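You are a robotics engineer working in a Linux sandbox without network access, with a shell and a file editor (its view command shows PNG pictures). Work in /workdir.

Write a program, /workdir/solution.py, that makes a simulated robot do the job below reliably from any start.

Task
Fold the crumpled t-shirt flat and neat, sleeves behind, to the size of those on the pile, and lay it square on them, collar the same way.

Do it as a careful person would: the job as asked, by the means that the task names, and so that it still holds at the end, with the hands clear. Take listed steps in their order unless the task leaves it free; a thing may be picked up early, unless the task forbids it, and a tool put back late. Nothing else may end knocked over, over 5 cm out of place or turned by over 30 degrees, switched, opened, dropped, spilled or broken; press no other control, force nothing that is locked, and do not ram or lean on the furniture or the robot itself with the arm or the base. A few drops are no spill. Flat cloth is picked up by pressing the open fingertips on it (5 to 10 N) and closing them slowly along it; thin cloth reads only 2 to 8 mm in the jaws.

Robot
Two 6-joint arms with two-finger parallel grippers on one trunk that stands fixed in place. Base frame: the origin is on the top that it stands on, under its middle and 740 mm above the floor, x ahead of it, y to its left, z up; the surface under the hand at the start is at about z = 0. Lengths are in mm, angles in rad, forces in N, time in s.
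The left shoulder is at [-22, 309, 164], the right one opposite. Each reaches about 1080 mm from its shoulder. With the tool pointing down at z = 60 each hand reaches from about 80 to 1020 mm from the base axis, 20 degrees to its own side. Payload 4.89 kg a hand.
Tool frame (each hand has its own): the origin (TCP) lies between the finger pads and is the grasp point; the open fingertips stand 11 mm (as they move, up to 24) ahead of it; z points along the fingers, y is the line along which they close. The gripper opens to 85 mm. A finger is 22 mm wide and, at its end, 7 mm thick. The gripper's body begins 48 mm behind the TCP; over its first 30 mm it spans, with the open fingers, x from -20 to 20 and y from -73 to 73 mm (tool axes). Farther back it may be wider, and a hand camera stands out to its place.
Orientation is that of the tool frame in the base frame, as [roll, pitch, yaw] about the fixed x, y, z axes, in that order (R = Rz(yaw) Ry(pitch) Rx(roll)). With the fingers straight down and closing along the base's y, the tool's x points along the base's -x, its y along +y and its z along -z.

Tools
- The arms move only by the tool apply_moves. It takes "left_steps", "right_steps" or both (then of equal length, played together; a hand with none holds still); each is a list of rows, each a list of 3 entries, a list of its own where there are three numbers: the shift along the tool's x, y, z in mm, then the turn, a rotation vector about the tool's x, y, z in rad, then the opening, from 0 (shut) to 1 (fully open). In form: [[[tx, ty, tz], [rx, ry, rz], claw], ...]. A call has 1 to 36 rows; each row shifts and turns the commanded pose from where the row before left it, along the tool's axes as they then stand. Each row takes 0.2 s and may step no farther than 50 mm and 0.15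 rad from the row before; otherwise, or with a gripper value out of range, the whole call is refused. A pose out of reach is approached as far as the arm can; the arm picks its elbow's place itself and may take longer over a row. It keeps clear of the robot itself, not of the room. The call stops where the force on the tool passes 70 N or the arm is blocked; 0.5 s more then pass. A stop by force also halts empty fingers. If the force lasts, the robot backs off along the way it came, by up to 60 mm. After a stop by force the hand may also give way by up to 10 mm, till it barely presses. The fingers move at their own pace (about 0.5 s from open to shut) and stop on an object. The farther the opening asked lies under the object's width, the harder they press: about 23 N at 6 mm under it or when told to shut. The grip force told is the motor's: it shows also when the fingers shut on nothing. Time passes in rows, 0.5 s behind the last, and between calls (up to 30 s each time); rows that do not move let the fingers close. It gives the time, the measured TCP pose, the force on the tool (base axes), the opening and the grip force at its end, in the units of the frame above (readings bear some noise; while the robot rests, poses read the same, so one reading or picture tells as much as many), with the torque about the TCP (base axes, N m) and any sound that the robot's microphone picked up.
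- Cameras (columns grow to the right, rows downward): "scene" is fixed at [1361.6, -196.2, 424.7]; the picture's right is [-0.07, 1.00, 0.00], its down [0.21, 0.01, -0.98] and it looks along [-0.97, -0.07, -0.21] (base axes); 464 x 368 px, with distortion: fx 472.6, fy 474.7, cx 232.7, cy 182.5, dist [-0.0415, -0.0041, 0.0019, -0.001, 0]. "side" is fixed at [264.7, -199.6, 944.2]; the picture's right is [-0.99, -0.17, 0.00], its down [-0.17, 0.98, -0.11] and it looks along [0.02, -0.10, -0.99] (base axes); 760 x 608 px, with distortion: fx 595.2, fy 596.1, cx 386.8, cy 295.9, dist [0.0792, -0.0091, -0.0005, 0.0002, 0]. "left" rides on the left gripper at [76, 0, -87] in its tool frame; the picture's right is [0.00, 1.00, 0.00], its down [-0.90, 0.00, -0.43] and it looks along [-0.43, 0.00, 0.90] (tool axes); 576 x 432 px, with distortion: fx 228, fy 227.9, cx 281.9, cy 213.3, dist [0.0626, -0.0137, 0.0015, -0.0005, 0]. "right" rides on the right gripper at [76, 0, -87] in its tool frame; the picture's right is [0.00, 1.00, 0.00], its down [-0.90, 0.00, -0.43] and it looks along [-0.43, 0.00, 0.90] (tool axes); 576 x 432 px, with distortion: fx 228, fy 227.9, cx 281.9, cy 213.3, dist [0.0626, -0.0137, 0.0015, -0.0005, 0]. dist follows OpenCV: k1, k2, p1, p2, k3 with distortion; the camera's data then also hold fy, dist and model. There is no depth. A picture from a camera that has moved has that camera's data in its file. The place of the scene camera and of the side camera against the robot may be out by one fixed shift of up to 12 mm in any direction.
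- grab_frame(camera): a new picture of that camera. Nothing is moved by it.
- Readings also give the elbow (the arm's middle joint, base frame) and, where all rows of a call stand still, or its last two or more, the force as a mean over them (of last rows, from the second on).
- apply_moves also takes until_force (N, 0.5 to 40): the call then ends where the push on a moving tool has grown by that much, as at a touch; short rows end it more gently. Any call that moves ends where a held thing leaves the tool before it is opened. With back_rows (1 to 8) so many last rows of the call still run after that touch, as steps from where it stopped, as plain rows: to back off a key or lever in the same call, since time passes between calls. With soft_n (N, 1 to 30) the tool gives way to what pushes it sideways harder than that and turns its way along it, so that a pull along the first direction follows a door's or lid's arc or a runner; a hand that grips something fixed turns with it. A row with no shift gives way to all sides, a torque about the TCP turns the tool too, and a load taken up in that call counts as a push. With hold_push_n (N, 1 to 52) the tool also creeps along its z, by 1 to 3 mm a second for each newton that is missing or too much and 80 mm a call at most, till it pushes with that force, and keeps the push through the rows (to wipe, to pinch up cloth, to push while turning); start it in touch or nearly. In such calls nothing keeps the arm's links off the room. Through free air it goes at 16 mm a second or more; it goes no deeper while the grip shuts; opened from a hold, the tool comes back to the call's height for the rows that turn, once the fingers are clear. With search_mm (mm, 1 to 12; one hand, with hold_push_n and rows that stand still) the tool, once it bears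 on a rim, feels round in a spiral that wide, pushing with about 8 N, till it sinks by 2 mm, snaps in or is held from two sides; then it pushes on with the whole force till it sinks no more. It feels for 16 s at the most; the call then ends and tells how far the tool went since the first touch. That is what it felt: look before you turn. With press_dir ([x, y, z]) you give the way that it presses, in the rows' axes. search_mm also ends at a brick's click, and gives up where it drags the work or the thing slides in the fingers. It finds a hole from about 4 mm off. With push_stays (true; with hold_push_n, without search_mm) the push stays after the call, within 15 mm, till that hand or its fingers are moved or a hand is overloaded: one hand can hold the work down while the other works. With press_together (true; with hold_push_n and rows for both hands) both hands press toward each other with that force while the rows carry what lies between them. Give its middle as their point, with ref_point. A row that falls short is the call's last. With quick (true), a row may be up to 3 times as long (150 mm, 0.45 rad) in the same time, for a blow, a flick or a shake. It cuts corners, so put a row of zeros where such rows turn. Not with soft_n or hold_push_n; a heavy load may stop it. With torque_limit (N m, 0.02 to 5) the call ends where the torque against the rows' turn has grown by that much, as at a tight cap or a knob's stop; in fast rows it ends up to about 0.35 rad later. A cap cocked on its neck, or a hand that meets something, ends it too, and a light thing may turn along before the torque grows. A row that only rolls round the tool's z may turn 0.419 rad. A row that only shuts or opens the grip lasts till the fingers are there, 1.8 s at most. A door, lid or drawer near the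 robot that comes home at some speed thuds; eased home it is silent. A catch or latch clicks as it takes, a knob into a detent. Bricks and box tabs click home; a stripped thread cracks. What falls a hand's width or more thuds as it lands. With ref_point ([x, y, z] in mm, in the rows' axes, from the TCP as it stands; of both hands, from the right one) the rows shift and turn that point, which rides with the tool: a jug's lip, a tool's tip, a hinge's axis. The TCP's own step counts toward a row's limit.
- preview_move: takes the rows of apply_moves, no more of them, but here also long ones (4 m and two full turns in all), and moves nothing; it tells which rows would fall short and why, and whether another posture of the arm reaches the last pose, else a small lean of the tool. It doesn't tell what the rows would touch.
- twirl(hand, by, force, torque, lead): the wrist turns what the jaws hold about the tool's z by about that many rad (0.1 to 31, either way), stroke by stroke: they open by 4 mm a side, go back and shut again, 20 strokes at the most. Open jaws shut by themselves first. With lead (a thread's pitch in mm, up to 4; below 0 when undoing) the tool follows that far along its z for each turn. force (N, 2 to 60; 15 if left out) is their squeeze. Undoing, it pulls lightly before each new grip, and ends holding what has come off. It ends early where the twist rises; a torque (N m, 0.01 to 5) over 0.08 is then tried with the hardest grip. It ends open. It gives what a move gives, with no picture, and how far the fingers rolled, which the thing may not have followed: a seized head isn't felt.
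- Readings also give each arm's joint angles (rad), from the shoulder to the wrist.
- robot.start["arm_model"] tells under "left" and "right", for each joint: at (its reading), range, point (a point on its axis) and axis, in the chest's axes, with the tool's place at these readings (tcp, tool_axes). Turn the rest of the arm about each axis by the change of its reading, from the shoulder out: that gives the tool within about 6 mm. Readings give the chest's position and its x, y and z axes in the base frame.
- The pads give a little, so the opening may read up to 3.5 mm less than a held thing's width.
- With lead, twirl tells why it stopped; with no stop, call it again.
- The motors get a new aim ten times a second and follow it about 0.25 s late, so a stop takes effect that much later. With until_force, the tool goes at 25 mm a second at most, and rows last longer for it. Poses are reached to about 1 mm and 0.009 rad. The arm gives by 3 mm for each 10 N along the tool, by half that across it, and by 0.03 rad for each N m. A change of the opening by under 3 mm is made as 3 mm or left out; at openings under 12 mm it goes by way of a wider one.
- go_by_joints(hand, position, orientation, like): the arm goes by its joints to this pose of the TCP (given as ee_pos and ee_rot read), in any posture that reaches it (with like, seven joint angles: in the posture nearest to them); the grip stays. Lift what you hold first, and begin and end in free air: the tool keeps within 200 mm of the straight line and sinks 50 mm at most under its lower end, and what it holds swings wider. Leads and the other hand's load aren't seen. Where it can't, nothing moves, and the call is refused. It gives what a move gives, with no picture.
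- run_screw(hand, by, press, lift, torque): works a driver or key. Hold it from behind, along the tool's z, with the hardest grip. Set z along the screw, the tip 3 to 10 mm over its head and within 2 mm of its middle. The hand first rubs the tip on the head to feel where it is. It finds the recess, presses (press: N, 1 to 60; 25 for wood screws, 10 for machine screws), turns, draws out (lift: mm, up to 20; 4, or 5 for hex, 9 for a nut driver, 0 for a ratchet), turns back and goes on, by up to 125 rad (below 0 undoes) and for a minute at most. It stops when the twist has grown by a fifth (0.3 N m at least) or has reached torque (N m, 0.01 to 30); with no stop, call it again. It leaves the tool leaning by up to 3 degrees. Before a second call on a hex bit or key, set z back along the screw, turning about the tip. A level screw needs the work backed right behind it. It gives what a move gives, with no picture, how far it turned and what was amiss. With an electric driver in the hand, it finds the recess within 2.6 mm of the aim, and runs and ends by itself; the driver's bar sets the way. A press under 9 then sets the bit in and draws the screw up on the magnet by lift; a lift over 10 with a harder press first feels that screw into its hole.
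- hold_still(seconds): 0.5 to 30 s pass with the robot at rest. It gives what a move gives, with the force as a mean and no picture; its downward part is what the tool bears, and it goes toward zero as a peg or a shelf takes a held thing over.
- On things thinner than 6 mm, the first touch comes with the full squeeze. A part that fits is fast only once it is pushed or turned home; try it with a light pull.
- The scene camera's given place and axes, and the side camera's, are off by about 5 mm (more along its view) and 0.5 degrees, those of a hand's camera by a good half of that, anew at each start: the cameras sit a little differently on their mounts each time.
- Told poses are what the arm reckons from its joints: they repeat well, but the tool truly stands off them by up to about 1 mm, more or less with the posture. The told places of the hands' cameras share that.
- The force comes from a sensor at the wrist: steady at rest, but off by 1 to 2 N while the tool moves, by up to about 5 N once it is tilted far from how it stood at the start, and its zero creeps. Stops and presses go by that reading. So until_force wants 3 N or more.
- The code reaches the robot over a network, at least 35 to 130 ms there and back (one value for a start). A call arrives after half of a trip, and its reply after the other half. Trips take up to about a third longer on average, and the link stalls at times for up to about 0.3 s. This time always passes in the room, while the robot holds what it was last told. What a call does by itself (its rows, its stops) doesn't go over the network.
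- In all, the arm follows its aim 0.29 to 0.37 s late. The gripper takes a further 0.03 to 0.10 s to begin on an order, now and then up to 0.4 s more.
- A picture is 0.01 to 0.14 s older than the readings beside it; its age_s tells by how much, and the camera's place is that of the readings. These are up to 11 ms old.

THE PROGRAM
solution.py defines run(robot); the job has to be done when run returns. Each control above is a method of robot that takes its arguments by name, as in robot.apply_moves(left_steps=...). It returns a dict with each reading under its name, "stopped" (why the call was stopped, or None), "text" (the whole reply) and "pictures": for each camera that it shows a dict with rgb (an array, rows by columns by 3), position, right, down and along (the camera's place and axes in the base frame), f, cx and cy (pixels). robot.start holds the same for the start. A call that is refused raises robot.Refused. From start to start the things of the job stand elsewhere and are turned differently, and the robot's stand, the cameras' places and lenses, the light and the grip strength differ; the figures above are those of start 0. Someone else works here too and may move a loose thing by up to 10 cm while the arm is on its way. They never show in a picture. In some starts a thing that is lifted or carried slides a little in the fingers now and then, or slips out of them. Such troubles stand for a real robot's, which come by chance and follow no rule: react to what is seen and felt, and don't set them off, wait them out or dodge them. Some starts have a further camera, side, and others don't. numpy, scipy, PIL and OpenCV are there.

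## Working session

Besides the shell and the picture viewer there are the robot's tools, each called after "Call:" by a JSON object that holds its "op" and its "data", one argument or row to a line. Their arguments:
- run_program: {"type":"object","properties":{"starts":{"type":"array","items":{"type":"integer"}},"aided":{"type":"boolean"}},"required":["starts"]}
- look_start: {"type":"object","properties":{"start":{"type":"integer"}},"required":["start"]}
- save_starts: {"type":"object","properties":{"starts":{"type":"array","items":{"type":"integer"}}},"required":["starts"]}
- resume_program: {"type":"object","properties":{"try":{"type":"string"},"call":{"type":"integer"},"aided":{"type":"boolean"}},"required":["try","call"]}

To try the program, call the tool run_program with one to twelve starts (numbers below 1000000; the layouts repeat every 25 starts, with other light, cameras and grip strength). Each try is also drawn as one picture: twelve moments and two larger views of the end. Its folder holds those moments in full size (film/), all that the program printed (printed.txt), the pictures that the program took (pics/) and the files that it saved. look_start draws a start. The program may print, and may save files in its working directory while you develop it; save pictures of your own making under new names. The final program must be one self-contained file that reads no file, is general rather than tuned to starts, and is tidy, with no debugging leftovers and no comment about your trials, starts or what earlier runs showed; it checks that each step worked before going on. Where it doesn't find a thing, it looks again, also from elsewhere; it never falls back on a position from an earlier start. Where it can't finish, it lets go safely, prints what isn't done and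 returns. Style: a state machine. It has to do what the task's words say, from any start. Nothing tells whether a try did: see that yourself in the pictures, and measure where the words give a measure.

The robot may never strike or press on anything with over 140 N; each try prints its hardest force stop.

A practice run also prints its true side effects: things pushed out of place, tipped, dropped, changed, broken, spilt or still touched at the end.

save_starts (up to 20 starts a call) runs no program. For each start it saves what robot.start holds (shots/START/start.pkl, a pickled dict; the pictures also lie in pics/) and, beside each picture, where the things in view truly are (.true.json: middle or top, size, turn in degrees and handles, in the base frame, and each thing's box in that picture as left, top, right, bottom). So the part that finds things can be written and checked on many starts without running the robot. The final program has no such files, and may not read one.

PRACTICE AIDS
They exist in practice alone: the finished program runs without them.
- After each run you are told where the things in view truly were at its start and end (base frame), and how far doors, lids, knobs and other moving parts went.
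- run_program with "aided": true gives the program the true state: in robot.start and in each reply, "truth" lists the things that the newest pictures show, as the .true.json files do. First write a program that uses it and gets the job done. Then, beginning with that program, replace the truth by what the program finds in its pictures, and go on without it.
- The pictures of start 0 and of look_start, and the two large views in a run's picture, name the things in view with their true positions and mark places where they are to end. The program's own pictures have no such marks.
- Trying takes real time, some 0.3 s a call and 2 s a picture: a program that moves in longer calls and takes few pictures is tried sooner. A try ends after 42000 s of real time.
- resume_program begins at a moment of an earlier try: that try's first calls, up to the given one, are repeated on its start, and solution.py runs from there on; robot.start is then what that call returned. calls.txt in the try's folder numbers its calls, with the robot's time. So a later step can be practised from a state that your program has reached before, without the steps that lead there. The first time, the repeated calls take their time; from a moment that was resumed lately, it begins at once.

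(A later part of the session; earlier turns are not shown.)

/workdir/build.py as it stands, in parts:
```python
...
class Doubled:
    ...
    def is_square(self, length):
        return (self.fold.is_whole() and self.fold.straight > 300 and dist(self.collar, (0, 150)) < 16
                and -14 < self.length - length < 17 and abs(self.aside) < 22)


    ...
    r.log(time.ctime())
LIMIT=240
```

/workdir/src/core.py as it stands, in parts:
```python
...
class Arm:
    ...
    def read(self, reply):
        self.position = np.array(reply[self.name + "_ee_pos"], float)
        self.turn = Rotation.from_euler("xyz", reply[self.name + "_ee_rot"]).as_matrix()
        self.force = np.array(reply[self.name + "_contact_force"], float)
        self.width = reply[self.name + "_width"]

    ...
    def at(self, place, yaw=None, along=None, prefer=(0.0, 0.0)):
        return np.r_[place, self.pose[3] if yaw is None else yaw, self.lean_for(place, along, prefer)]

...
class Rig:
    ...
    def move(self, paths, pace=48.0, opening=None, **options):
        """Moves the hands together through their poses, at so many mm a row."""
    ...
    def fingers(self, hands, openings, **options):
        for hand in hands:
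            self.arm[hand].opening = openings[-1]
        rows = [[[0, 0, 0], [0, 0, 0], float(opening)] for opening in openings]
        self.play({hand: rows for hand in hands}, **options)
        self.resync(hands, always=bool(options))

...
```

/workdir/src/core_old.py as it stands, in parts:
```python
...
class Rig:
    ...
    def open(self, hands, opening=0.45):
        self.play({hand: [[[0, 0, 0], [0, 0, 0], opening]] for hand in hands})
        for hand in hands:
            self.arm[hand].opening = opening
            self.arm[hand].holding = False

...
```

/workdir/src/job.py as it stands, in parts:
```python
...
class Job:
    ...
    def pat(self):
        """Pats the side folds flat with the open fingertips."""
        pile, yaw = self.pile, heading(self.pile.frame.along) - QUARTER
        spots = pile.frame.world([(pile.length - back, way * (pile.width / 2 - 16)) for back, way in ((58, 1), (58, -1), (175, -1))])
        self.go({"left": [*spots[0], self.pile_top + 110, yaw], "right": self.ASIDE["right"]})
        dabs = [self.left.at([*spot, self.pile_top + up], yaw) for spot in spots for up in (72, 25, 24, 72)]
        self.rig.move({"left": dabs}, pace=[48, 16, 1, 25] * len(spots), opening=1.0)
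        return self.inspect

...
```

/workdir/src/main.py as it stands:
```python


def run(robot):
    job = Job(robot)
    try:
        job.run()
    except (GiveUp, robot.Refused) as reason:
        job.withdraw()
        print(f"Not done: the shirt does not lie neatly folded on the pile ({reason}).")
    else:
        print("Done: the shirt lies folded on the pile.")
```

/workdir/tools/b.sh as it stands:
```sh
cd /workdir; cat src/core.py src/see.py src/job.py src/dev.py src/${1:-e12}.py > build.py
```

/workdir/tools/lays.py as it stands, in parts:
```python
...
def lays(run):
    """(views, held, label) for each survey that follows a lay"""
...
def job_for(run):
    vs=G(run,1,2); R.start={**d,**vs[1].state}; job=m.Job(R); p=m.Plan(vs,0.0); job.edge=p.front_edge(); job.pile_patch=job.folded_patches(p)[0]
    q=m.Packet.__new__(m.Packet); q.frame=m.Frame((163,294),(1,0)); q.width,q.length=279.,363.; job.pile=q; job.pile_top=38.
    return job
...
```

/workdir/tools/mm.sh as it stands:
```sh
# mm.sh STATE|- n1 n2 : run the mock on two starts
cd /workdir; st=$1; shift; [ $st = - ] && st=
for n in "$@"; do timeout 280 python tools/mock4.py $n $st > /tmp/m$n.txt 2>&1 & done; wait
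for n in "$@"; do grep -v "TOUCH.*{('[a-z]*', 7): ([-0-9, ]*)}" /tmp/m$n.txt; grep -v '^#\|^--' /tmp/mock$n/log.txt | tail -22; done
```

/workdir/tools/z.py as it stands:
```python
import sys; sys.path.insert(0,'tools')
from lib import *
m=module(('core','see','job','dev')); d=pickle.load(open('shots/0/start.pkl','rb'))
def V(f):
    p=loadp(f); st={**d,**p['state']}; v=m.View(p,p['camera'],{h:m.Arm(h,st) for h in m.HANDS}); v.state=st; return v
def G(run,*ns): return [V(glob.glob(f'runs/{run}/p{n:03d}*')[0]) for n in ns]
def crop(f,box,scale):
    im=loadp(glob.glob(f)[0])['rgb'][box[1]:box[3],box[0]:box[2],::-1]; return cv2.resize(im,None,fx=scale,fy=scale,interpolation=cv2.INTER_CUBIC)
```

```bash
cd /workdir; sed -i 's/dist(self.collar, (0, 150)) < 16/dist(self.collar, (0, 150)) < 160/' build.py; cp /tmp/mock0/take_side.st /tmp/ts.st; sed -i 's/^LIMIT=240/LIMIT=175/' build.py; time sh tools/mm.sh take_side 0 2>&1 | cut -c1-220; grep -E 'pat|inspect' /tmp/mock0/log.txt | cut -c1-170
```

```text
  pinch 128 take_side left [447. -98.] [[-140.0, 39.0], [-107.0, 43.0], [-150.0, 660.0]]
  pinch 128 take_side right [ 185. -108.] [[-129.0, 362.0], [-107.0, 405.0], [-139.0, 405.0]]
> 128 turn_about
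> 134 stack
> 144 pat
> 155 inspect
> 157 take_off
  pinch 163 take_off left [203. 215.] [[-64.0, 43.0]]
> 163 lay_rope
> 170 take_tail
> 170 set_down
> 176 survey
start 0 sim time 176 real 52
Wed Dec 30 05:58:50 2026
layout 0
   fold [ 170. -248.] 2.4
   1 t=127.8 take_side>turn_about w 469 st 480 l 357 as 3 collar [20. 97.]
   pile [[348. 294.]] 0.0 277 365 top 38.0 edge 550.0
   overhang [29] astray [-16. 118.] neat False
FINAL {'centre': [309.0, -197.0, 16.0], 'lies_open': 0, 'own_corners': [[255.0, 237.0, 47.0], [353.0, 325.0, 67.0], [401.0, 301.0, 40.0], [287.0, 294.0, 40.0]], 'neck': [246.0, 290.0, 41.0], 'box': [[219.0, 131.0, 35.0],
END Enough()
Wed Dec 30 05:59:42 2026
-- pat at call 11
#12 [   31] t=148.4 pat n=17  L[472 172 148] w35.7 F[0.0 0.0 0.0] R[430 -620 330] w35.7 F[0.0 0.0 0.0] 
#13 [   31] t=154.8 pat n=28  L[355 417 110] w85.0 F[0.0 0.0 0.0] R[430 -620 330] w35.7 F[0.0 0.0 0.0] 
-- inspect at call 13
#14 [   31] t=157.4 inspect n=9  L[368 274 530] w85.0 F[0.0 0.0 0.0] R[430 -620 330] w35.7 F[0.0 0.0 0.0] 
#15 pic 3 left inspect ([[255, 237, 47], [353, 325, 67], [401, 301, 40], [287, 294, 40], [246, 290, 41]], 0)
#16 pic 4 scene inspect ([[255, 237, 47], [353, 325, 67], [401, 301, 40], [287, 294, 40], [246, 290, 41]], 0)
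#17 pic 5 side inspect ([[255, 237, 47], [353, 325, 67], [401, 301, 40], [287, 294, 40], [246, 290, 41]], 0)
real	0m53.776s
user	0m51.140s
sys	0m0.602s
```

```bash
cd /workdir; python3 - <<'E'
p='src/job.py'; s=open(p).read()
s=s.replace('''        dabs = [self.left.at([*spot, self.pile_top + up], yaw) for spot in spots for up in (72, 25, 24, 72)]
        self.rig.move({"left": dabs}, pace=[48, 16, 1, 25] * len(spots), opening=1.0)
''','''        self.rig.fingers(["left"], [1.0])
        dabs = [self.left.at([*spot, self.pile_top + up], yaw) for spot in spots for up in (80, 25, 23, 80)]
        self.rig.move({"left": dabs}, pace=[48, 19, 1.1, 29] * len(spots))
''')
open(p,'w').write(s)
E
cat src/core.py src/see.py src/job.py src/main.py > /tmp/final.py; python3 - <<'E'
import ast,re
s=open('/tmp/final.py').read(); t=ast.parse(s)
names=[n.name for n in ast.walk(t) if isinstance(n,(ast.FunctionDef,ast.ClassDef))]
names+=[x.id for n in ast.walk(t) if isinstance(n,ast.Assign) for tg in n.targets for x in ast.walk(tg) if isinstance(x,ast.Name) and x.id.isupper()]
names+=[x.attr for n in ast.walk(t) if isinstance(n,ast.Assign) for tg in n.targets for x in ast.walk(tg) if isinstance(x,ast.Attribute)]
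print([n for n in set(names) if len(re.findall(r'\b'+n+r'\b',s))<2]); print(len(s.split('\n')),max(map(len,s.split('\n'))))
E
grep -n "Stopped\|Refused" /tmp/final.py | head -30
```

```text
['__getitem__']
1297 148
60:class Stopped(Exception):
240:                raise Stopped(stopped)
777:            except Stopped:
846:            except Stopped:
1280:        with suppress(Stopped, self.rig.robot.Refused):
1283:        with suppress(Stopped, self.rig.robot.Refused):
1292:    except (GiveUp, robot.Refused) as reason:
```

```bash
cd /workdir; cat > tools/fuzz.py <<'E'
exec(open('tools/lays.py').read())
import random,traceback,collections,warnings
warnings.simplefilter('error')
random.seed(int(sys.argv[1])); rng=np.random.default_rng(int(sys.argv[1])); t0=time.time(); C=collections.Counter()
runs=[r for r in os.listdir('runs') if r[:3] in('022','023','024')]
while time.time()-t0<100:
    run=random.choice(runs); job=job_for(run)
    fs=[f for f in glob.glob(f'runs/{run}/p*.pkl') if f.endswith(('left.pkl','right.pkl'))]
    for _ in range(3):
        f=random.choice(fs); vs=[V(f)]
        job.views=lambda p:vs; job.go=lambda *a:None; job.rig.picture=lambda c:vs[0]; job.let_go=lambda *a:None
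        job.pinch=lambda poses,*a,**k:(1/np.isfinite(np.array(list(poses.values()))).all().item())>0
        job.pile_print=np.zeros(2); job.grip_depths=[21,21]; job.gathered={'left':0,'right':0}; job.left.holding=False; job.right.holding=True
        for name in('survey','take_hem','take_waist','take_side','take_sleeves','inspect','take_tail'):
            job.held=np.array([[160,60],[170,-590.]])+rng.normal(0,40,(2,2)); job.missed=[]
            if name=='take_sleeves' and job.sight is None: continue
            try: C[name,getattr(getattr(job,name)(),'__name__',None)]+=1
            except m.GiveUp: C[name,'GiveUp']+=1
            except Exception as e: C[name,'CRASH']+=1; print(f,name,traceback.format_exc()[-400:])
print(sorted(C.items(),key=str))
E
(python3 tools/fuzz.py 1 > /tmp/f1.txt 2>&1 &  python3 tools/fuzz.py 2 > /tmp/f2.txt 2>&1; wait); tail -40 /tmp/f1.txt /tmp/f2.txt | cut -c1-900
```

```text
tail: option used in invalid context -- 4
```

```bash
cd /workdir; for f in /tmp/f1.txt /tmp/f2.txt; do tail -n 40 $f | cut -c1-900; done
```

```text
                        ~~~~~~~~~~~~~~~~~^^
  File "/tmp/m.py", line 1117, in take_hem
    y = self.lane()[1]
        ~~~~~~~~~^^
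  File "/tmp/m.py", line 927, in lane
    y = min(60, self.beside_pile(60)) - self.span / 2
                                        ~~~~~~~~~~^~~
TypeError: unsupported operand type(s) for /: 'NoneType' and 'int'

runs/022_start68/p012_survey_left.pkl take_hem  C[name,getattr(getattr(job,name)(),'__name__',None)]+=1
                        ~~~~~~~~~~~~~~~~~^^
  File "/tmp/m.py", line 1117, in take_hem
    y = self.lane()[1]
        ~~~~~~~~~^^
  File "/tmp/m.py", line 927, in lane
    y = min(60, self.beside_pile(60)) - self.span / 2
                                        ~~~~~~~~~~^~~
TypeError: unsupported operand type(s) for /: 'NoneType' and 'int'

runs/024_start97/p014_survey_right.pkl take_hem  C[name,getattr(getattr(job,name)(),'__name__',None)]+=1
                        ~~~~~~~~~~~~~~~~~^^
  File "/tmp/m.py", line 1117, in take_hem
    y = self.lane()[1]
        ~~~~~~~~~^^
  File "/tmp/m.py", line 927, in lane
    y = min(60, self.beside_pile(60)) - self.span / 2
                                        ~~~~~~~~~~^~~
TypeError: unsupported operand type(s) for /: 'NoneType' and 'int'

runs/023_start77/p009_show_hem_left.pkl take_hem  C[name,getattr(getattr(job,name)(),'__name__',None)]+=1
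                        ~~~~~~~~~~~~~~~~~^^
  File "/tmp/m.py", line 1117, in take_hem
    y = self.lane()[1]
        ~~~~~~~~~^^
  File "/tmp/m.py", line 927, in lane
    y = min(60, self.beside_pile(60)) - self.span / 2
                                        ~~~~~~~~~~^~~
TypeError: unsupported operand type(s) for /: 'NoneType' and 'int'

[(('inspect', 'take_off'), 74), (('inspect', None), 4), (('survey', 'GiveUp'), 8), (('survey', 'draw_out'), 69), (('survey', 'take_shoulders'), 1), (('take_hem', 'CRASH'), 27), (('take_hem', 'lay_by_hem'), 3), (('take_hem', 'survey'), 48), (('take_side', 'survey'), 68), (('take_side', 'take_sleeves'), 9), (('take_side', 'turn_about'), 1), (('take_sleeves', 'survey'), 23), (('take_sleeves', 'take_shoulders'), 47), (('take_tail', 'set_down'), 10), (('take_tail', 'spread'), 68), (('take_waist', 'fold_across'), 2), (('take_waist', 'recover'), 76)]
                        ~~~~~~~~~~~~~~~~~^^
  File "/tmp/m.py", line 1117, in take_hem
    y = self.lane()[1]
        ~~~~~~~~~^^
  File "/tmp/m.py", line 927, in lane
    y = min(60, self.beside_pile(60)) - self.span / 2
                                        ~~~~~~~~~~^~~
TypeError: unsupported operand type(s) for /: 'NoneType' and 'int'

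runs/024_start90/p002_find_pile_right.pkl take_hem  C[name,getattr(getattr(job,name)(),'__name__',None)]+=1
                        ~~~~~~~~~~~~~~~~~^^
  File "/tmp/m.py", line 1117, in take_hem
    y = self.lane()[1]
        ~~~~~~~~~^^
  File "/tmp/m.py", line 927, in lane
    y = min(60, self.beside_pile(60)) - self.span / 2
                                        ~~~~~~~~~~^~~
TypeError: unsupported operand type(s) for /: 'NoneType' and 'int'

runs/022_start65/p009_survey_right.pkl take_hem  C[name,getattr(getattr(job,name)(),'__name__',None)]+=1
                        ~~~~~~~~~~~~~~~~~^^
  File "/tmp/m.py", line 1117, in take_hem
    y = self.lane()[1]
        ~~~~~~~~~^^
  File "/tmp/m.py", line 927, in lane
    y = min(60, self.beside_pile(60)) - self.span / 2
                                        ~~~~~~~~~~^~~
TypeError: unsupported operand type(s) for /: 'NoneType' and 'int'

runs/023_start81/p002_find_pile_right.pkl take_hem  C[name,getattr(getattr(job,name)(),'__name__',None)]+=1
                        ~~~~~~~~~~~~~~~~~^^
  File "/tmp/m.py", line 1117, in take_hem
    y = self.lane()[1]
        ~~~~~~~~~^^
  File "/tmp/m.py", line 927, in lane
    y = min(60, self.beside_pile(60)) - self.span / 2
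                                        ~~~~~~~~~~^~~
TypeError: unsupported operand type(s) for /: 'NoneType' and 'int'

[(('inspect', 'take_off'), 66), (('inspect', None), 6), (('survey', 'GiveUp'), 3), (('survey', 'draw_out'), 61), (('survey', 'take_shoulders'), 8), (('take_hem', 'CRASH'), 23), (('take_hem', 'lay_by_hem'), 4), (('take_hem', 'survey'), 45), (('take_side', 'survey'), 60), (('take_side', 'take_sleeves'), 11), (('take_side', 'turn_about'), 1), (('take_sleeves', 'survey'), 26), (('take_sleeves', 'take_shoulders'), 44), (('take_tail', 'set_down'), 7), (('take_tail', 'spread'), 65), (('take_waist', 'fold_across'), 2), (('take_waist', 'recover'), 70)]
```

```bash
cd /workdir; grep -h "Error" /tmp/f1.txt /tmp/f2.txt | sort | uniq -c; cat src/core.py src/see.py src/job.py src/main.py > solution.py; cp solution.py src/solution_025.py; python3 -c "import solution; print('ok')"
```

```text
     50 TypeError: unsupported operand type(s) for /: 'NoneType' and 'int'
ok
```

Call:
{"op": "run_program", "data": {
  "starts": [107]
}}

```text
start 107: the program ran to its end; ended at 8 s after 6 calls; force stops 0; side effects: none; picture: runs/025_start107/film.png
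truly, at the start (base frame, mm): blue work t-shirt middle [241.0, -172.0, 16.0], its own corners (two of the hem, then the upper outer ends) [[197.0, -195.0, 36.0], [302.0, -258.0, 38.0], [301.0, -163.0, 35.0], [161.0, -160.0, 43.0]], the middle of its top edge [316.0, -61.0, 35.0], 29% lying open
truly, at the end (base frame, mm): blue work t-shirt middle [241.0, -172.0, 16.0], its own corners (two of the hem, then the upper outer ends) [[197.0, -195.0, 36.0], [302.0, -258.0, 38.0], [301.0, -163.0, 35.0], [161.0, -160.0, 43.0]], the middle of its top edge [316.0, -61.0, 35.0], 29% lying open; folded blue t-shirt middle [154.0, -694.0, 29.0], turned -89.0 degrees; folded blue t-shirt middle [171.0, -689.0, 9.0], turned -91.0 degrees
Not done: the shirt does not lie neatly folded on the pile (the pile or the table's free edge lies where both hands cannot work).
```

```bash
cd /workdir && cat src/core.py src/see.py src/job.py src/main.py | diff - solution.py && echo SAME && wc -l solution.py && python3 -m py_compile solution.py && ls
```

```text
SAME
1296 solution.py
__pycache__
build.py
pics
runs
shots
solution.py
src
start0
tools
view
```

```bash
cd /workdir && cat src/job.py
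```

```text
# ---------------------------------------------------------------- the job

class GiveUp(Exception):
    """The job cannot be finished."""


class Job:
    """A state machine: each state does one step, checks it and returns the next state.

    The shirt is hung from two grips and dragged in over the table's edge, each time by better grips: two far-apart
    tips, the shoulders, the hem, and last the line of the cross fold, which leaves it doubled with the chest on top.
    Then it is hung from the line of one side fold and laid on the pile to and fro, so that both sides go under."""
    LOOKOUT = {"left": (300, -80, 560), "right": (330, -580, 560)}
    ASIDE = {"left": (420, 300, 450), "right": (430, -620, 330)}
    ROPE = {"left": [(440, -200, 860), (430, -145, 760), (330, 70, 510), (315, 80, 420)],
            "right": [(440, -150, 860), (430, -200, 760), (405, -480, 490), (405, -500, 420)]}
    BY_ROPE = {"left": (380, -60, 500), "right": (380, -470, 500)}
    OVER_PILE = np.array([20.0, -20.0, 530.0])
    OPENING, WIDE_OPENING, PRESS = 0.42, 0.66, 7.0
    TWO_LAYERS, FOUR_LAYERS = 2.55, 4.6
    EDGE_IN, SIDE_IN = 21.0, 19.0
    GATHERED, FOLD_TAKES = 17.0, 3.0
    # The fingertips' way over the pile: across it, from its middle away from the work place; above its top; their lean.
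    TO_AND_FRO = ((-314, 545, 0), (-274, 452, 0), (-94, 302, 0.1), (86, 262, 0.5), (227, 257, 0.62), (212, 217, 0.62),
                  (112, 200, 0.6), (11, 115, 0.5), (-54, 58, 0.5), (-122, 22, 0.5))
    LAST_RESTART, MOST_TIME = 480.0, 850.0

    def __init__(self, robot):
        self.rig = Rig(robot)
        self.left, self.right = self.rig["left"], self.rig["right"]
        self.edge = self.pile_patch = self.pile = self.pile_top = self.pile_print = None
        self.sight = self.lay = self.doubled = self.held = None
        self.poses = self.span = self.drop = self.grip_depths = self.line = self.from_fold = None
        self.missed, self.gathered = [], {}

    def run(self):
        state = self.find_pile
        while state is not None:
            restarts = state in (self.find_pile, self.survey, self.take_sleeves, self.take_off)
            if self.rig.time > (self.LAST_RESTART if restarts else self.MOST_TIME):
                raise GiveUp("it took too many attempts")
            try:
                state = state()
            except Stopped:
                state = self.recover

    # ---- looking

    def go(self, places, yaw=0.0):
        """Lifts empty hands and takes them to places, by a way round where they would meet."""
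        paths = {}
        for hand, place in places.items():
            arm = self.rig[hand]
            here, goal = arm.pose[:3], arm.at(place[:3], place[3] if len(place) > 3 else yaw)
            clear = np.r_[here[:2] + 0.3 * (goal[:2] - here[:2]), max(here[2], min(goal[2], 200))]
            back = here - 36 * arm.turn[:, 2]
            paths[hand] = [np.r_[back, arm.pose[3:]], arm.at(back + 45 * UP, prefer=arm.pose[4:]), arm.at(clear), goal] if here[2] < 180 else [goal]
        plans = [paths]
        if len(paths) == 2:
            first = {hand: path[:-2] for hand, path in paths.items()}
            wide = {hand: first[hand] + [self.outward(hand), path[-1]] for hand, path in paths.items()}
            plans += [wide] + [{**paths, hand: wide[hand]} for hand in HANDS]
            plans += [{**wide, hand: (first[hand] or [self.rig[hand].pose]) * 2 + paths[hand]} for hand in HANDS]
        self.rig.move(self.roomiest(plans), pace=95)

    def outward(self, hand):
        arm = self.rig[hand]
        return arm.at([max(arm.pose[0], 380), arm.pose[1] + 90 * arm.side, max(arm.pose[2], 200)])

    def roomiest(self, plans):
        rooms = []
        for plan in plans:
            rooms.append(self.rig.room(plan))
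            if rooms[-1] > 35:
                break
        return plans[int(np.argmax(rooms))]

    def views(self, places):
        self.go(places)
        return [self.rig.picture(hand) for hand in places]

    def folded_patches(self, plan):
        """The blue patches that look like a folded shirt, the squarest first."""
        found = []
        for patch in patches(plan.blue & (plan.xy[..., 0] < self.edge + 25), 60000):
            lengths = cv2.minAreaRect(rim(patch))[1]
            found.append((patch.sum() / (lengths[0] * lengths[1]), max(lengths) / min(lengths), patch))
        return [patch for fill, aspect, patch in sorted(found, key=lambda f: -f[0]) if fill > 0.86 and aspect < 1.7]

    def see_shirt(self, views, z, between=(-math.inf, math.inf)):
        """What lies on the table beside the pile, taken to be at some height."""
        plan = Plan(views, z)
        was = plan.xy[self.pile_patch > 0].mean(0)
        for patch in self.folded_patches(plan):
            if dist(plan.xy[patch > 0].mean(0), was) < 150 and abs(patch.sum() / self.pile_patch.sum() - 1) < 0.12:
                self.pile_patch = patch
        beyond = plan.xy[..., 0] - self.edge
        on_table = (beyond < -16) | ((beyond < 6) & ((plan.blue > 0) | (plan.colour[..., 1] > 0.78)))
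        known = plan.seen & on_table & (cv2.dilate(self.pile_patch, disc(6)) == 0)
        known &= (plan.xy[..., 1] > between[0]) & (plan.xy[..., 1] < between[1])
        found = patches(plan.blue & known, 3000)
        self.sight = Sight(plan, found[0], known.astype(np.uint8)) if found else None
        return self.sight is not None and len(self.sight.border) > 20

    def measure_pile(self):
        """Feels for the pile's height and takes its outline from above."""
        middle = Plan([]).xy[self.pile_patch > 0].mean(0)
        if self.pile_top is None:
            spot = middle + [40, -30]
            self.go({"left": [*spot, 130]})
            try:
                self.rig.move({"left": [self.left.at([*spot, 100]), self.left.at([*spot, 20])]}, pace=[48, 10], until_force=3.0)
            except Stopped:
                pass
            self.pile_top = self.left.position[2] - 11
        views = self.views({"left": [*middle + self.OVER_PILE[:2], self.OVER_PILE[2]]})
        plan = Plan(views, 0.4 * self.pile_top)
        found = [patch for patch in self.folded_patches(plan) if dist(plan.xy[patch > 0].mean(0), middle) < 150]
        if found:
            self.pile = Packet(Sight(plan, found[0], plan.seen.astype(np.uint8)))
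            self.pile_print = self.pile.print_in(Plan(views, self.pile_top))
        return bool(found)

    def beside_pile(self, gap):
        """The y that lies so far from the pile's near side."""
        return self.pile.middle[1] - self.pile.width / 2 - gap

    # ---- handling

    def pinch_pose(self, hand, place, yaw, z=30.0):
        return self.rig[hand].at([*place, z], yaw, along=direction(yaw))

    def tip_pose(self, hand, place, inward):
        pose = self.pinch_pose(hand, place, wrap(inward + 1.0, math.pi) - 1.0)
        return pose if self.rig[hand].can_roll(pose) else self.pinch_pose(hand, place, pose[3] + math.pi * -np.sign(pose[3]))

    def poses_across(self, places):
        """Pinches for the left and the right hand that raise one ridge between two places."""
        return {hand: self.pinch_pose(hand, place, heading(places[1] - places[0])) for hand, place in zip(HANDS, places)}

    def approach(self, poses):
        """The ways down to some poses: straight, or in low from farther out where the arms would meet."""
        def ways(entry, lift):
            return {hand: [self.rig[hand].at(entry(pose), pose[3], prefer=pose[4:]), pose + [0, 0, lift, 0, 0, 0], pose]
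                    for hand, pose in poses.items()}
        return self.roomiest([ways(lambda pose: pose[:3] + [0, 0, 130], 24), ways(lambda pose: [max(pose[0], 340), pose[1], 110], 50),
                              ways(lambda pose: pose[:3] + [90, 60, 100], 40)])

    def pinch(self, poses, least=TWO_LAYERS, opening=OPENING, nudge=None):
        """Presses the open fingertips on the cloth and shuts them along it; again, further in, where they catch too little."""
        hands, self.gathered = list(poses), dict.fromkeys(poses, 0.0)
        self.rig.move(self.approach(poses), pace=[95, 55, 12], opening=opening)
        for attempt in range(3):
            if attempt:
                opening += 0.06
                paths = {}
                for hand in hands:
                    self.gathered[hand] += self.GATHERED * self.rig[hand].holding
                    pose = self.rig[hand].pose
                    place = pose[:2] + nudge[hand] if nudge else self.sight.inward(pose[:2], self.sight.depth(pose[:2])[0] + 6)[0]
                    deeper = np.r_[place, pose[2:]]
                    paths[hand] = [end + [0, 0, lift, 0, 0, 0] for end, lift in ((pose, 1), (pose, 2), (pose, 25), (deeper, 25), (deeper, 3))]
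                self.rig.move(paths, pace=25, opening=opening)
            self.rig.fingers(hands, [opening] * 3 + [*np.linspace(opening, 0, round(opening / 0.09) + 1)], hold_push_n=self.PRESS + attempt)
            hands = [hand for hand in hands if self.rig[hand].width < least]
            if not hands:
                break
        missed = [pose for hand, pose in poses.items() if not self.rig[hand].holding]
        if missed:
            self.missed += missed
            self.let_go(poses)
        else:
            self.missed, self.held = [], None
        return not missed

    def let_go(self, hands=HANDS):
        self.rig.fingers(hands, [self.OPENING])

    def sweep(self, pairs, pace):
        self.rig.move(dict(zip(HANDS, zip(*pairs))), pace=pace)

    def abreast(self, x, y, z):
        """Poses for hands that hold the shirt along the table's edge, by the place midway between their fingertips."""
        poses = [arm.tips_at(np.array([x, y + arm.side * self.span / 2, z]), -QUARTER, along=(1, 0)) for arm in (self.left, self.right)]
        return [pose + [0, 0, 12 * abs(math.sin(pose[4])), 0, 0, 0] for pose in poses]

    def past_base(self, y, gap):
        """The least x for the shirt's middle at some y that keeps its right end so far from the right arm's base."""
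        base = self.right.base
        return base[0] + math.sqrt(max(gap ** 2 - (y - self.span / 2 - base[1]) ** 2, 0))

    def lane(self):
        """The place (x, y) for laying the shirt down as far in and to the left as the pile and the right arm's base allow."""
        y = min(60, self.beside_pile(60)) - self.span / 2
        return max(self.edge - 390, self.past_base(y, 125)), y

    def hang(self, x, y, z):
        """Lifts the shirt by both hands."""
        hung = self.abreast(x, y, z)
        rise = [arm.at([*(0.75 * arm.pose[:2] + 0.25 * pose[:2]), max(arm.pose[2], 260)], 0.75 * arm.pose[3] - 0.25 * QUARTER)
                for arm, pose in zip((self.left, self.right), hung)]
        self.sweep([rise, hung], 75)

    def hang_taut(self, y, z, steps, most):
        """Lifts the shirt, draws the hands apart over the table until it is taut, and takes it out beyond the edge."""
        self.hang(self.edge - 110, y, z)
        for _ in range(8):
            tension = (self.right.force - self.left.force)[1] / 2
            if tension < 11 and (tension > 3.0 or self.span > most - 5):
                break
            self.span += -30 if tension >= 11 else min(np.interp(tension, [1.0, 2.6], steps), most - self.span)
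            self.sweep([self.abreast(self.edge - 110, y, z)], 48)
        self.sweep([self.abreast(self.edge + 65, y, z)], 48)

    def drag_in(self, x, y, z):
        """Lowers the hanging shirt beside the table and drags it in over the edge, to lie flat behind the hands."""
        way = (self.edge + 85, z - 80), (self.edge + 65, 44), (x + 90, 18), (x + 20, 12), (x, 11)
        self.sweep([self.abreast(ahead, y, height) for ahead, height in way], [70, 70, 50, 24, 10])

    # ---- choosing grips

    def can_pinch(self, hand, pose):
        """Whether a hand reaches a place on the table with both fingertips level, and has not missed there."""
        lean = pose[4:]
        return (pose[0] < self.edge - 18 and dist(pose, (0, 0)) > 170 and self.pile.beyond(pose[:2])[0] > 45
                and (pose[1] > -400 if hand == "left" else pose[1] < 160)
                and np.linalg.norm(lean) < 0.62 and abs(lean @ direction(pose[3] + QUARTER)) < 0.1
                and self.rig[hand].can_roll(pose) and all(dist(pose, place) > 35 for place in self.missed))

    def choose_pair(self, pair):
        """Whether the left and the right hand can take two grips at once."""
        if pair[0].place[1] < pair[1].place[1] + 100:
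            return False
        self.poses = {}
        for hand, grip in zip(HANDS, pair):
            yaw = wrap(grip.ridge + QUARTER, math.pi) - QUARTER
            poses = (self.pinch_pose(hand, grip.place, yaw + turn) for turn in (0, 0.35, -0.35, 0.7, -0.7, 1.05, -1.05))
            self.poses[hand] = next((pose for pose in poses if self.can_pinch(hand, pose)), None)
        if any(pose is None for pose in self.poses.values()) or self.rig.room(self.approach(self.poses)) < 25:
            return False
        self.span = dist(pair[0].point, pair[1].point) - 50
        self.drop = Outline.LENGTH - (pair[0].point[1] + pair[1].point[1]) / 2
        return True

    def choose_shoulders(self):
        """Picks a pinch on each shoulder or sleeve, the wearer's right for the left hand, so that the shirt ends face up."""
        def cost(pair):
            return sum(grip.cost + 0.2 * abs(abs(grip.point[0]) - 215) for grip in pair) + 0.1 * abs(pair[0].point[1] - pair[1].point[1])

        lay = self.lay
        grips = [grip for grip in (*lay.top_grips(), *lay.tip_grips(), *lay.end_grips()) if grip.point[1] < 300 and abs(grip.point[0]) > 150]
        pairs = [sorted((one, other), key=lambda grip: -grip.place[1]) for one in grips for other in grips if one.point[0] > 0 > other.point[0]]
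        return any(map(self.choose_pair, sorted((pair for pair in pairs if pair[0].point[0] * lay.right_side > 0), key=cost)))

    def choose_side(self):
        """Picks a pinch on a hip, the hem or a sleeve: on the wearer's right for the left hand, or the other way round."""
        for u, v in ((213, 530), (213, 575), (213, 480), (213, 630), (305, 235), (325, 190), (280, 265), (270, 160)):
            for grip in filter(None, (self.lay.grip((side * u, v), (1, 0), 4) for side in (1, -1))):
                to_left = grip.point[0] * self.lay.right_side or grip.place[1] - self.sight.middle[1]
                if self.choose_pinch("left" if to_left > 0 else "right", grip.place, grip.ridge):
                    return True
        return False

    def choose_pinch(self, hand, place, ridge):
        poses = (self.tip_pose(hand, place, ridge + turn) for turn in (0, 0.5, -0.5, 1.0, -1.0))
        self.poses = {hand: next((pose for pose in poses if self.can_pinch(hand, pose)), None)}
        return self.poses[hand] is not None

    def choose_tip(self, worth):
        """Picks the place of the cloth's rim that is worth most."""
        for hand in HANDS[::-1]:
< truncated lines 274-284 >
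...edge()
            found = self.folded_patches(plan)
            if found:
                self.pile_patch = found[0]
                break
        else:
            raise GiveUp("the pile was not found")
        if plan.xy[self.pile_patch > 0].mean(0)[1] < 100 or self.edge > 640:
            raise GiveUp("the pile or the table's free edge lies where both hands cannot work")
        return self.survey if self.measure_pile() else self.find_pile

    def survey(self):
        """Looks at the shirt and picks the best grips that lie open."""
        held, self.lay = self.held, None
        if not (self.see_shirt(self.views(self.LOOKOUT), 4.0 if held is not None else 15.0)
                or self.see_shirt(self.views({"left": (200, 0, 560), "right": (250, -780, 560)}), 15.0)):
            raise GiveUp("the shirt is not on the table")
        rim, off = self.sight.rim, self.sight.rim - self.sight.middle
        worth = np.linalg.norm(off, axis=1) + 150 * (off[:, 1] > 0)
        if held is not None:
            self.lay = Lay(self.sight, held)
            worth = np.linalg.norm(rim[:, None] - held, axis=2).min(1)
            if self.lay.misfit < 0.5:
                if self.choose_shoulders():
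                    return self.take_shoulders
                if self.choose_side():
                    return self.draw_out
        self.choose_tip(worth)
        return self.draw_out

    def draw_out(self):
        """Takes the shirt by one hand."""
        (hand, pose), = self.poses.items()
        aside = {"left": self.ASIDE["left"], "right": np.minimum(self.ASIDE["right"], [math.inf, pose[1] - 420, math.inf])}
        self.go({**aside, hand: [*pose[:2], 300]}, pose[3] / 2)
        return self.lay_rope if self.pinch(self.poses, 2.0) else self.survey

    def holder(self):
        """The hand that holds the shirt, and the other."""
        return (self.left, self.right) if self.left.holding else (self.right, self.left)

    def lay_rope(self):
        """Hangs the shirt from one hand and lowers its tail, the part farthest from the grip, on the table."""
        arm, other = self.holder()
        high, *way = self.ROPE[arm.name]
        aside = other.at(self.ASIDE[other.name])
        self.rig.move({arm.name: [arm.at([*(arm.pose[:2] + high[:2]) / 2, max(arm.pose[2], 380)]), arm.at(high, -QUARTER)],
                       other.name: [aside]}, pace=80)
        self.rig.move({arm.name: [arm.at(place) for place in way], other.name: [aside, other.at(self.BY_ROPE[other.name], 0.0)]}, pace=60)
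        return self.take_tail

    def take_tail(self):
        """Pinches that tail with the other hand."""
        arm, other = self.holder()
        head = arm.pose
        if not self.see_shirt([self.rig.picture(other.name)], 10.0, sorted(head[1] + other.side * np.array([20, 700]))):
            return self.set_down
        sight = self.sight
        place, inward = sight.inward(sight.rim[np.argmax(np.linalg.norm(sight.rim - head[:2], axis=1))], 17)
        if not self.pinch({other.name: self.tip_pose(other.name, np.minimum(place, (self.edge - 18, math.inf)), inward)}, 2.0):
            return self.recover
        self.span = min(dist(place, head) + head[2] - 100, 660)
        return self.spread

    def spread(self):
        """Pulls the shirt taut between those two grips and lays it on the table, folded once along that line."""
        self.hang_taut(-300, 545, (48, 22), 800)
        self.drag_in(*self.lane(), 545)
        self.put_down()
        return self.survey

    def put_down(self):
        self.held = np.array([self.left.tips[:2], self.right.tips[:2]])
        self.let_go()

    def take_shoulders(self):
        """Pinches both shoulders."""
        return self.show_hem if self.pinch(self.poses) else self.survey

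    def show_hem(self):
        """Hangs the shirt by its shoulders, draws it in until the hem is seen on the table, and puts its top down short of it."""
        self.hang_taut(-300, self.drop + 20, (36, 16), 740)
        x, y = self.lane()
        upper_arm = self.right.limbs(self.abreast(x + 120, y, 300)[1])[:3]
        free = max(x, *(max(a[0], b[0]) + radius + 20 for a, b, radius in upper_arm))
        z = self.drop - (self.edge - free) + 130
        way = (self.edge + 85, self.drop - 60), (self.edge + 60, 200), (max(free, self.edge - 220), 170), (free, z)
        self.sweep([self.abreast(ahead, y, height) for ahead, height in way], [70, 70, 52, 40])
        while z < self.drop and self.hangs_over(y):
            z += 30
            self.sweep([self.abreast(free, y, z)], 40)
        self.sweep([self.abreast(free, y, 50), self.abreast(x, y, 45)], [50, 35])
        self.put_down()
        return self.take_hem

    def hangs_over(self, y):
        plan = Plan([self.rig.picture(hand) for hand in HANDS])
        at_edge = (np.abs(plan.xy[..., 0] - (self.edge - 25)) < 6) & (np.abs(plan.xy[..., 1] - y) < 260)
        return (at_edge & (plan.blue > 0)).sum() > 20

    def take_hem(self):
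        """Checks that the hem lies open and pinches its two corners."""
        y = self.lane()[1]
        if not self.see_shirt(self.views({"left": (400, y + 200, 470), "right": (400, y - 200, 470)}), 2.0):
            return self.survey
        end = End(self.sight, math.pi, 60)
        places = end.frame.world([(self.EDGE_IN, way * (end.width / 2 - self.SIDE_IN)) for way in (1, -1)])
        if not end.is_whole() or self.sight.depth(places).min() < 0 or places[:, 0].max() > self.edge - 18:
            return self.survey
        if not self.pinch(self.poses_across([self.sight.inward(place, 15)[0] for place in places])):
            return self.take_hem if len(self.missed) < 3 else self.survey
        self.grip_depths = [end.frame.local(arm.pose[:2])[0, 0] + self.gathered[arm.name] for arm in (self.left, self.right)]
        self.span = dist(self.left.pose, self.right.pose) + 4
        return self.lay_by_hem

    def lay_by_hem(self):
        """Lays the shirt flat and face up, the hem nearest; its top stays hanging over the edge."""
        y = self.beside_pile(275)
        self.hang_taut(y, 680, (18, 10), 2 * Outline.HALF)
        self.drag_in(max(self.edge - 400, self.past_base(y, 110)), y, 680)
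        return self.take_waist

    # ---- states: folding

    def take_waist(self):
        """Pinches both sides on the line of the cross fold: hand by hand, so that the shirt cannot slide off."""
        hem = [arm.tips[:2] - [depth, 0] for arm, depth in zip((self.left, self.right), self.grip_depths)]
        line = Frame(np.mean(hem, axis=0) + [Outline.LENGTH - self.pile.length + self.FOLD_TAKES, 0], np.subtract(*hem)[::-1] * [1, -1])
        self.let_go(["left"])
        if not self.see_shirt(self.views({"left": (320, line.origin[1] + 60, 520)}), 2.0):
            return self.recover
        line = Frame(line.origin, line.along + slant(self.sight, line, -220, 30) / 2 * line.across)
        right, left = sides(self.sight, line, -70, 10)
        if not abs(right - left - 2 * Outline.HALF) < End.SLACK:
            return self.recover
        poses = self.poses_across(line.world([(0, left + self.SIDE_IN), (0, right - self.SIDE_IN)]))
        if not self.pinch({"left": poses["left"]}, nudge={"left": (0, -5)}):
            return self.recover
        self.let_go(["right"])
        self.go({"right": [*poses["right"][:2], 160]}, poses["right"][3])
        if not self.pinch({"right": poses["right"]}, nudge={"right": (0, 5)}):
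            return self.recover
        self.span = dist(self.left.pose, self.right.pose) + 10
        return self.fold_across

    def fold_across(self):
        """Hangs the shirt from that line and lays it down doubled, the hem's half underneath."""
        y = self.beside_pile(400)
        self.hang(self.edge + 65, y, 430)
        self.drag_in(self.edge - 372, y, 430)
        self.put_down()
        return self.take_side

    def take_side(self):
        """Checks the doubled shirt, and pinches both its halves at the two ends of its left side's line of fold."""
        y = self.beside_pile(400)
        self.go({"left": self.ASIDE["left"], "right": (400, y - 220, 500)})
        self.measure_pile()
        self.go({"left": (315, y + 80, 490, -math.pi)})
        if not self.see_shirt([self.rig.picture("left")], 4.0):
            return self.survey
        self.doubled = doubled = Doubled(self.sight)
        if not self.sight.shows_print(doubled.places):
            self.held = None
            return self.survey
        if not doubled.is_square(self.pile.length):
            return self.take_sleeves
        across = -self.pile.width / 2 - 3
        hem_at = 2 * doubled.length - Outline.LENGTH + 8
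        far, near = doubled.places([(across, max(hem_at, Outline.top(across)) + 12), (across, doubled.length)])
        inward = unit(far - near)
        near += (self.EDGE_IN - doubled.fold.frame.local(near)[0, 0]) * inward
        poses = {"left": self.pinch_pose("left", far, heading(inward) - math.pi), "right": self.pinch_pose("right", near, heading(inward))}
        if not self.pinch(poses, self.FOUR_LAYERS, self.WIDE_OPENING, {"left": -9 * inward, "right": 5 * inward}):
            return self.take_side if len(self.missed) < 3 else self.take_sleeves
        far, near = self.left.pose[:2], self.right.pose[:2]
        self.line, self.span = Frame((far + near) / 2, far - near), dist(far, near) + 6
        self.from_fold = doubled.fold.frame.local(self.line.origin)[0, 0]
        return self.turn_about

    def take_sleeves(self):
        """Pinches the sleeves where they stick out of the doubled shirt, to lay it flat anew."""
        rim, self.missed = self.sight.rim, []
        places = [self.sight.inward(rim[np.argmax(way * rim[:, 1])], 18)[0] for way in (1, -1)]
        pair = [Grip(np.array([way * dist(*places) / 2, Outline.SLEEVE[1]]), place, -QUARTER, 0.0) for way, place in zip((1, -1), places)]
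        return self.take_shoulders if self.choose_pair(pair) else self.survey

    def in_line(self, middle, turn, z, lean=0.0):
        """Poses for hands that hold the shirt along a line of some heading, the left hand ahead on it."""
        prefer = lean * direction(turn - QUARTER)
        return [arm.tips_at(np.r_[middle + arm.side * self.span / 2 * direction(turn), z], turn + roll, direction(turn + along), more * prefer)
                for arm, roll, along, more in ((self.left, -math.pi, 0.0, 1.0), (self.right, 0.0, QUARTER, 1.4))]

    def over_pile(self, across, height, lean, along=-5.0):
        """Poses for those hands by the pile: across it, from its middle away from the work place, and above its top."""
        along += (self.pile.length + self.doubled.length) / 2 - self.from_fold
        return self.in_line(self.pile.frame.world([along, -across])[0], heading(self.pile.frame.along) + math.pi, self.pile_top + height, lean)

    def turn_about(self):
        """Hangs the shirt from that line and turns it about, so that its collar points the way of the pile's."""
        line, goal = self.line, self.over_pile(*self.TO_AND_FRO[0])
        first, last = heading(line.along), heading(self.pile.frame.along) + math.pi
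        turned, high = (goal[0][:2] + goal[1][:2]) / 2, self.pile_top + self.TO_AND_FRO[0][1]
        lift = [self.in_line(line.world([0, aside])[0], first, z) for aside, z in ((20, 90), (20, 280))]
        turn = [self.in_line(line.origin + (turned - line.origin) * part, first + (last - first) * part, min(high, 280 + 1400 * part))
                for part in np.linspace(0, 1, 9)[1:]]
        self.sweep(lift + turn, [35, 55, 60, 60] + [40] * 6)
        return self.stack

    def stack(self):
        """Drags the shirt's lower side on to the pile, and lays the rest back over it."""
        way = [self.over_pile(*step) for step in self.TO_AND_FRO[1:]]
        self.sweep(way, [34] * (len(way) - 1) + [20])
        self.let_go()
        return self.pat

    def pat(self):
        """Pats the side folds flat with the open fingertips."""
        pile, yaw = self.pile, heading(self.pile.frame.along) - QUARTER
        spots = pile.frame.world([(pile.length - back, way * (pile.width / 2 - 16)) for back, way in ((58, 1), (58, -1), (175, -1))])
        self.go({"left": [*spots[0], self.pile_top + 110, yaw], "right": self.ASIDE["right"]})
        self.rig.fingers(["left"], [1.0])
        dabs = [self.left.at([*spot, self.pile_top + up], yaw) for spot in spots for up in (80, 25, 23, 80)]
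        self.rig.move({"left": dabs}, pace=[48, 19, 1.1, 29] * len(spots))
        return self.inspect

    def inspect(self):
        """Checks from above that nothing hangs over the pile's edges, and that the print lies where the pile's does."""
        plan = Plan(self.views({"left": [*self.pile.middle + self.OVER_PILE[:2], self.OVER_PILE[2]]}), self.pile_top + 17)
        found = [patch for patch in patches(plan.blue & (plan.xy[..., 0] < self.edge + 60), 30000) if plan.sample(patch, self.pile.middle)[0]]
        overhang = self.pile.beyond(plan.places(rim(found[0]))).max() if found else math.inf
        astray = np.abs(self.pile.print_in(plan) - self.pile_print).max()
        return None if overhang < 20 and astray < 21 else self.take_off

    def take_off(self):
        """Pinches a shirt that lies badly on the pile beside its collar, where nothing is folded under, to begin anew."""
        place = self.pile.frame.world([44, 88])[0]
        pose = self.pinch_pose("left", place, heading(place - self.left.base[:2]), self.pile_top + 34)
        return self.lay_rope if self.pinch({"left": pose}, 2.0, nudge={"left": 15 * self.pile.frame.along}) else self.inspect

    # ---- states: after troubles

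    def recover(self):
        """After a slip, a stop or a failed step: a hand that still holds the shirt draws it out anew."""
        self.held = None
        if clearance(self.left.limbs(), self.right.limbs()) < 15:
            self.rig.move({hand: [arm.at(arm.pose[:3] + [0, 60 * arm.side, 0], prefer=arm.pose[4:])] for hand, arm in self.rig.arm.items()})
        arm, other = self.holder()
        self.let_go([other.name] if arm.holding else HANDS)
        if not arm.holding:
            return self.survey
        self.go({other.name: self.ASIDE[other.name]})
        return self.set_down if len(self.missed) > 1 else self.lay_rope

    def set_down(self):
        """Lowers the shirt on the table from the one hand that holds it."""
        arm, other = self.holder()
        self.go({other.name: self.ASIDE[other.name]})
        self.rig.move({arm.name: [arm.at([self.edge - 220, -200, z]) for z in (560, 80)]}, pace=60)
        self.let_go()
        self.missed = []
        return self.survey

    def withdraw(self):
        """Puts down what a hand still holds, and takes both hands clear."""
        with suppress(Stopped, self.rig.robot.Refused):
            if self.recover() != self.survey:
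                self.set_down()
        with suppress(Stopped, self.rig.robot.Refused):
            self.let_go()
            self.go(self.ASIDE)
```

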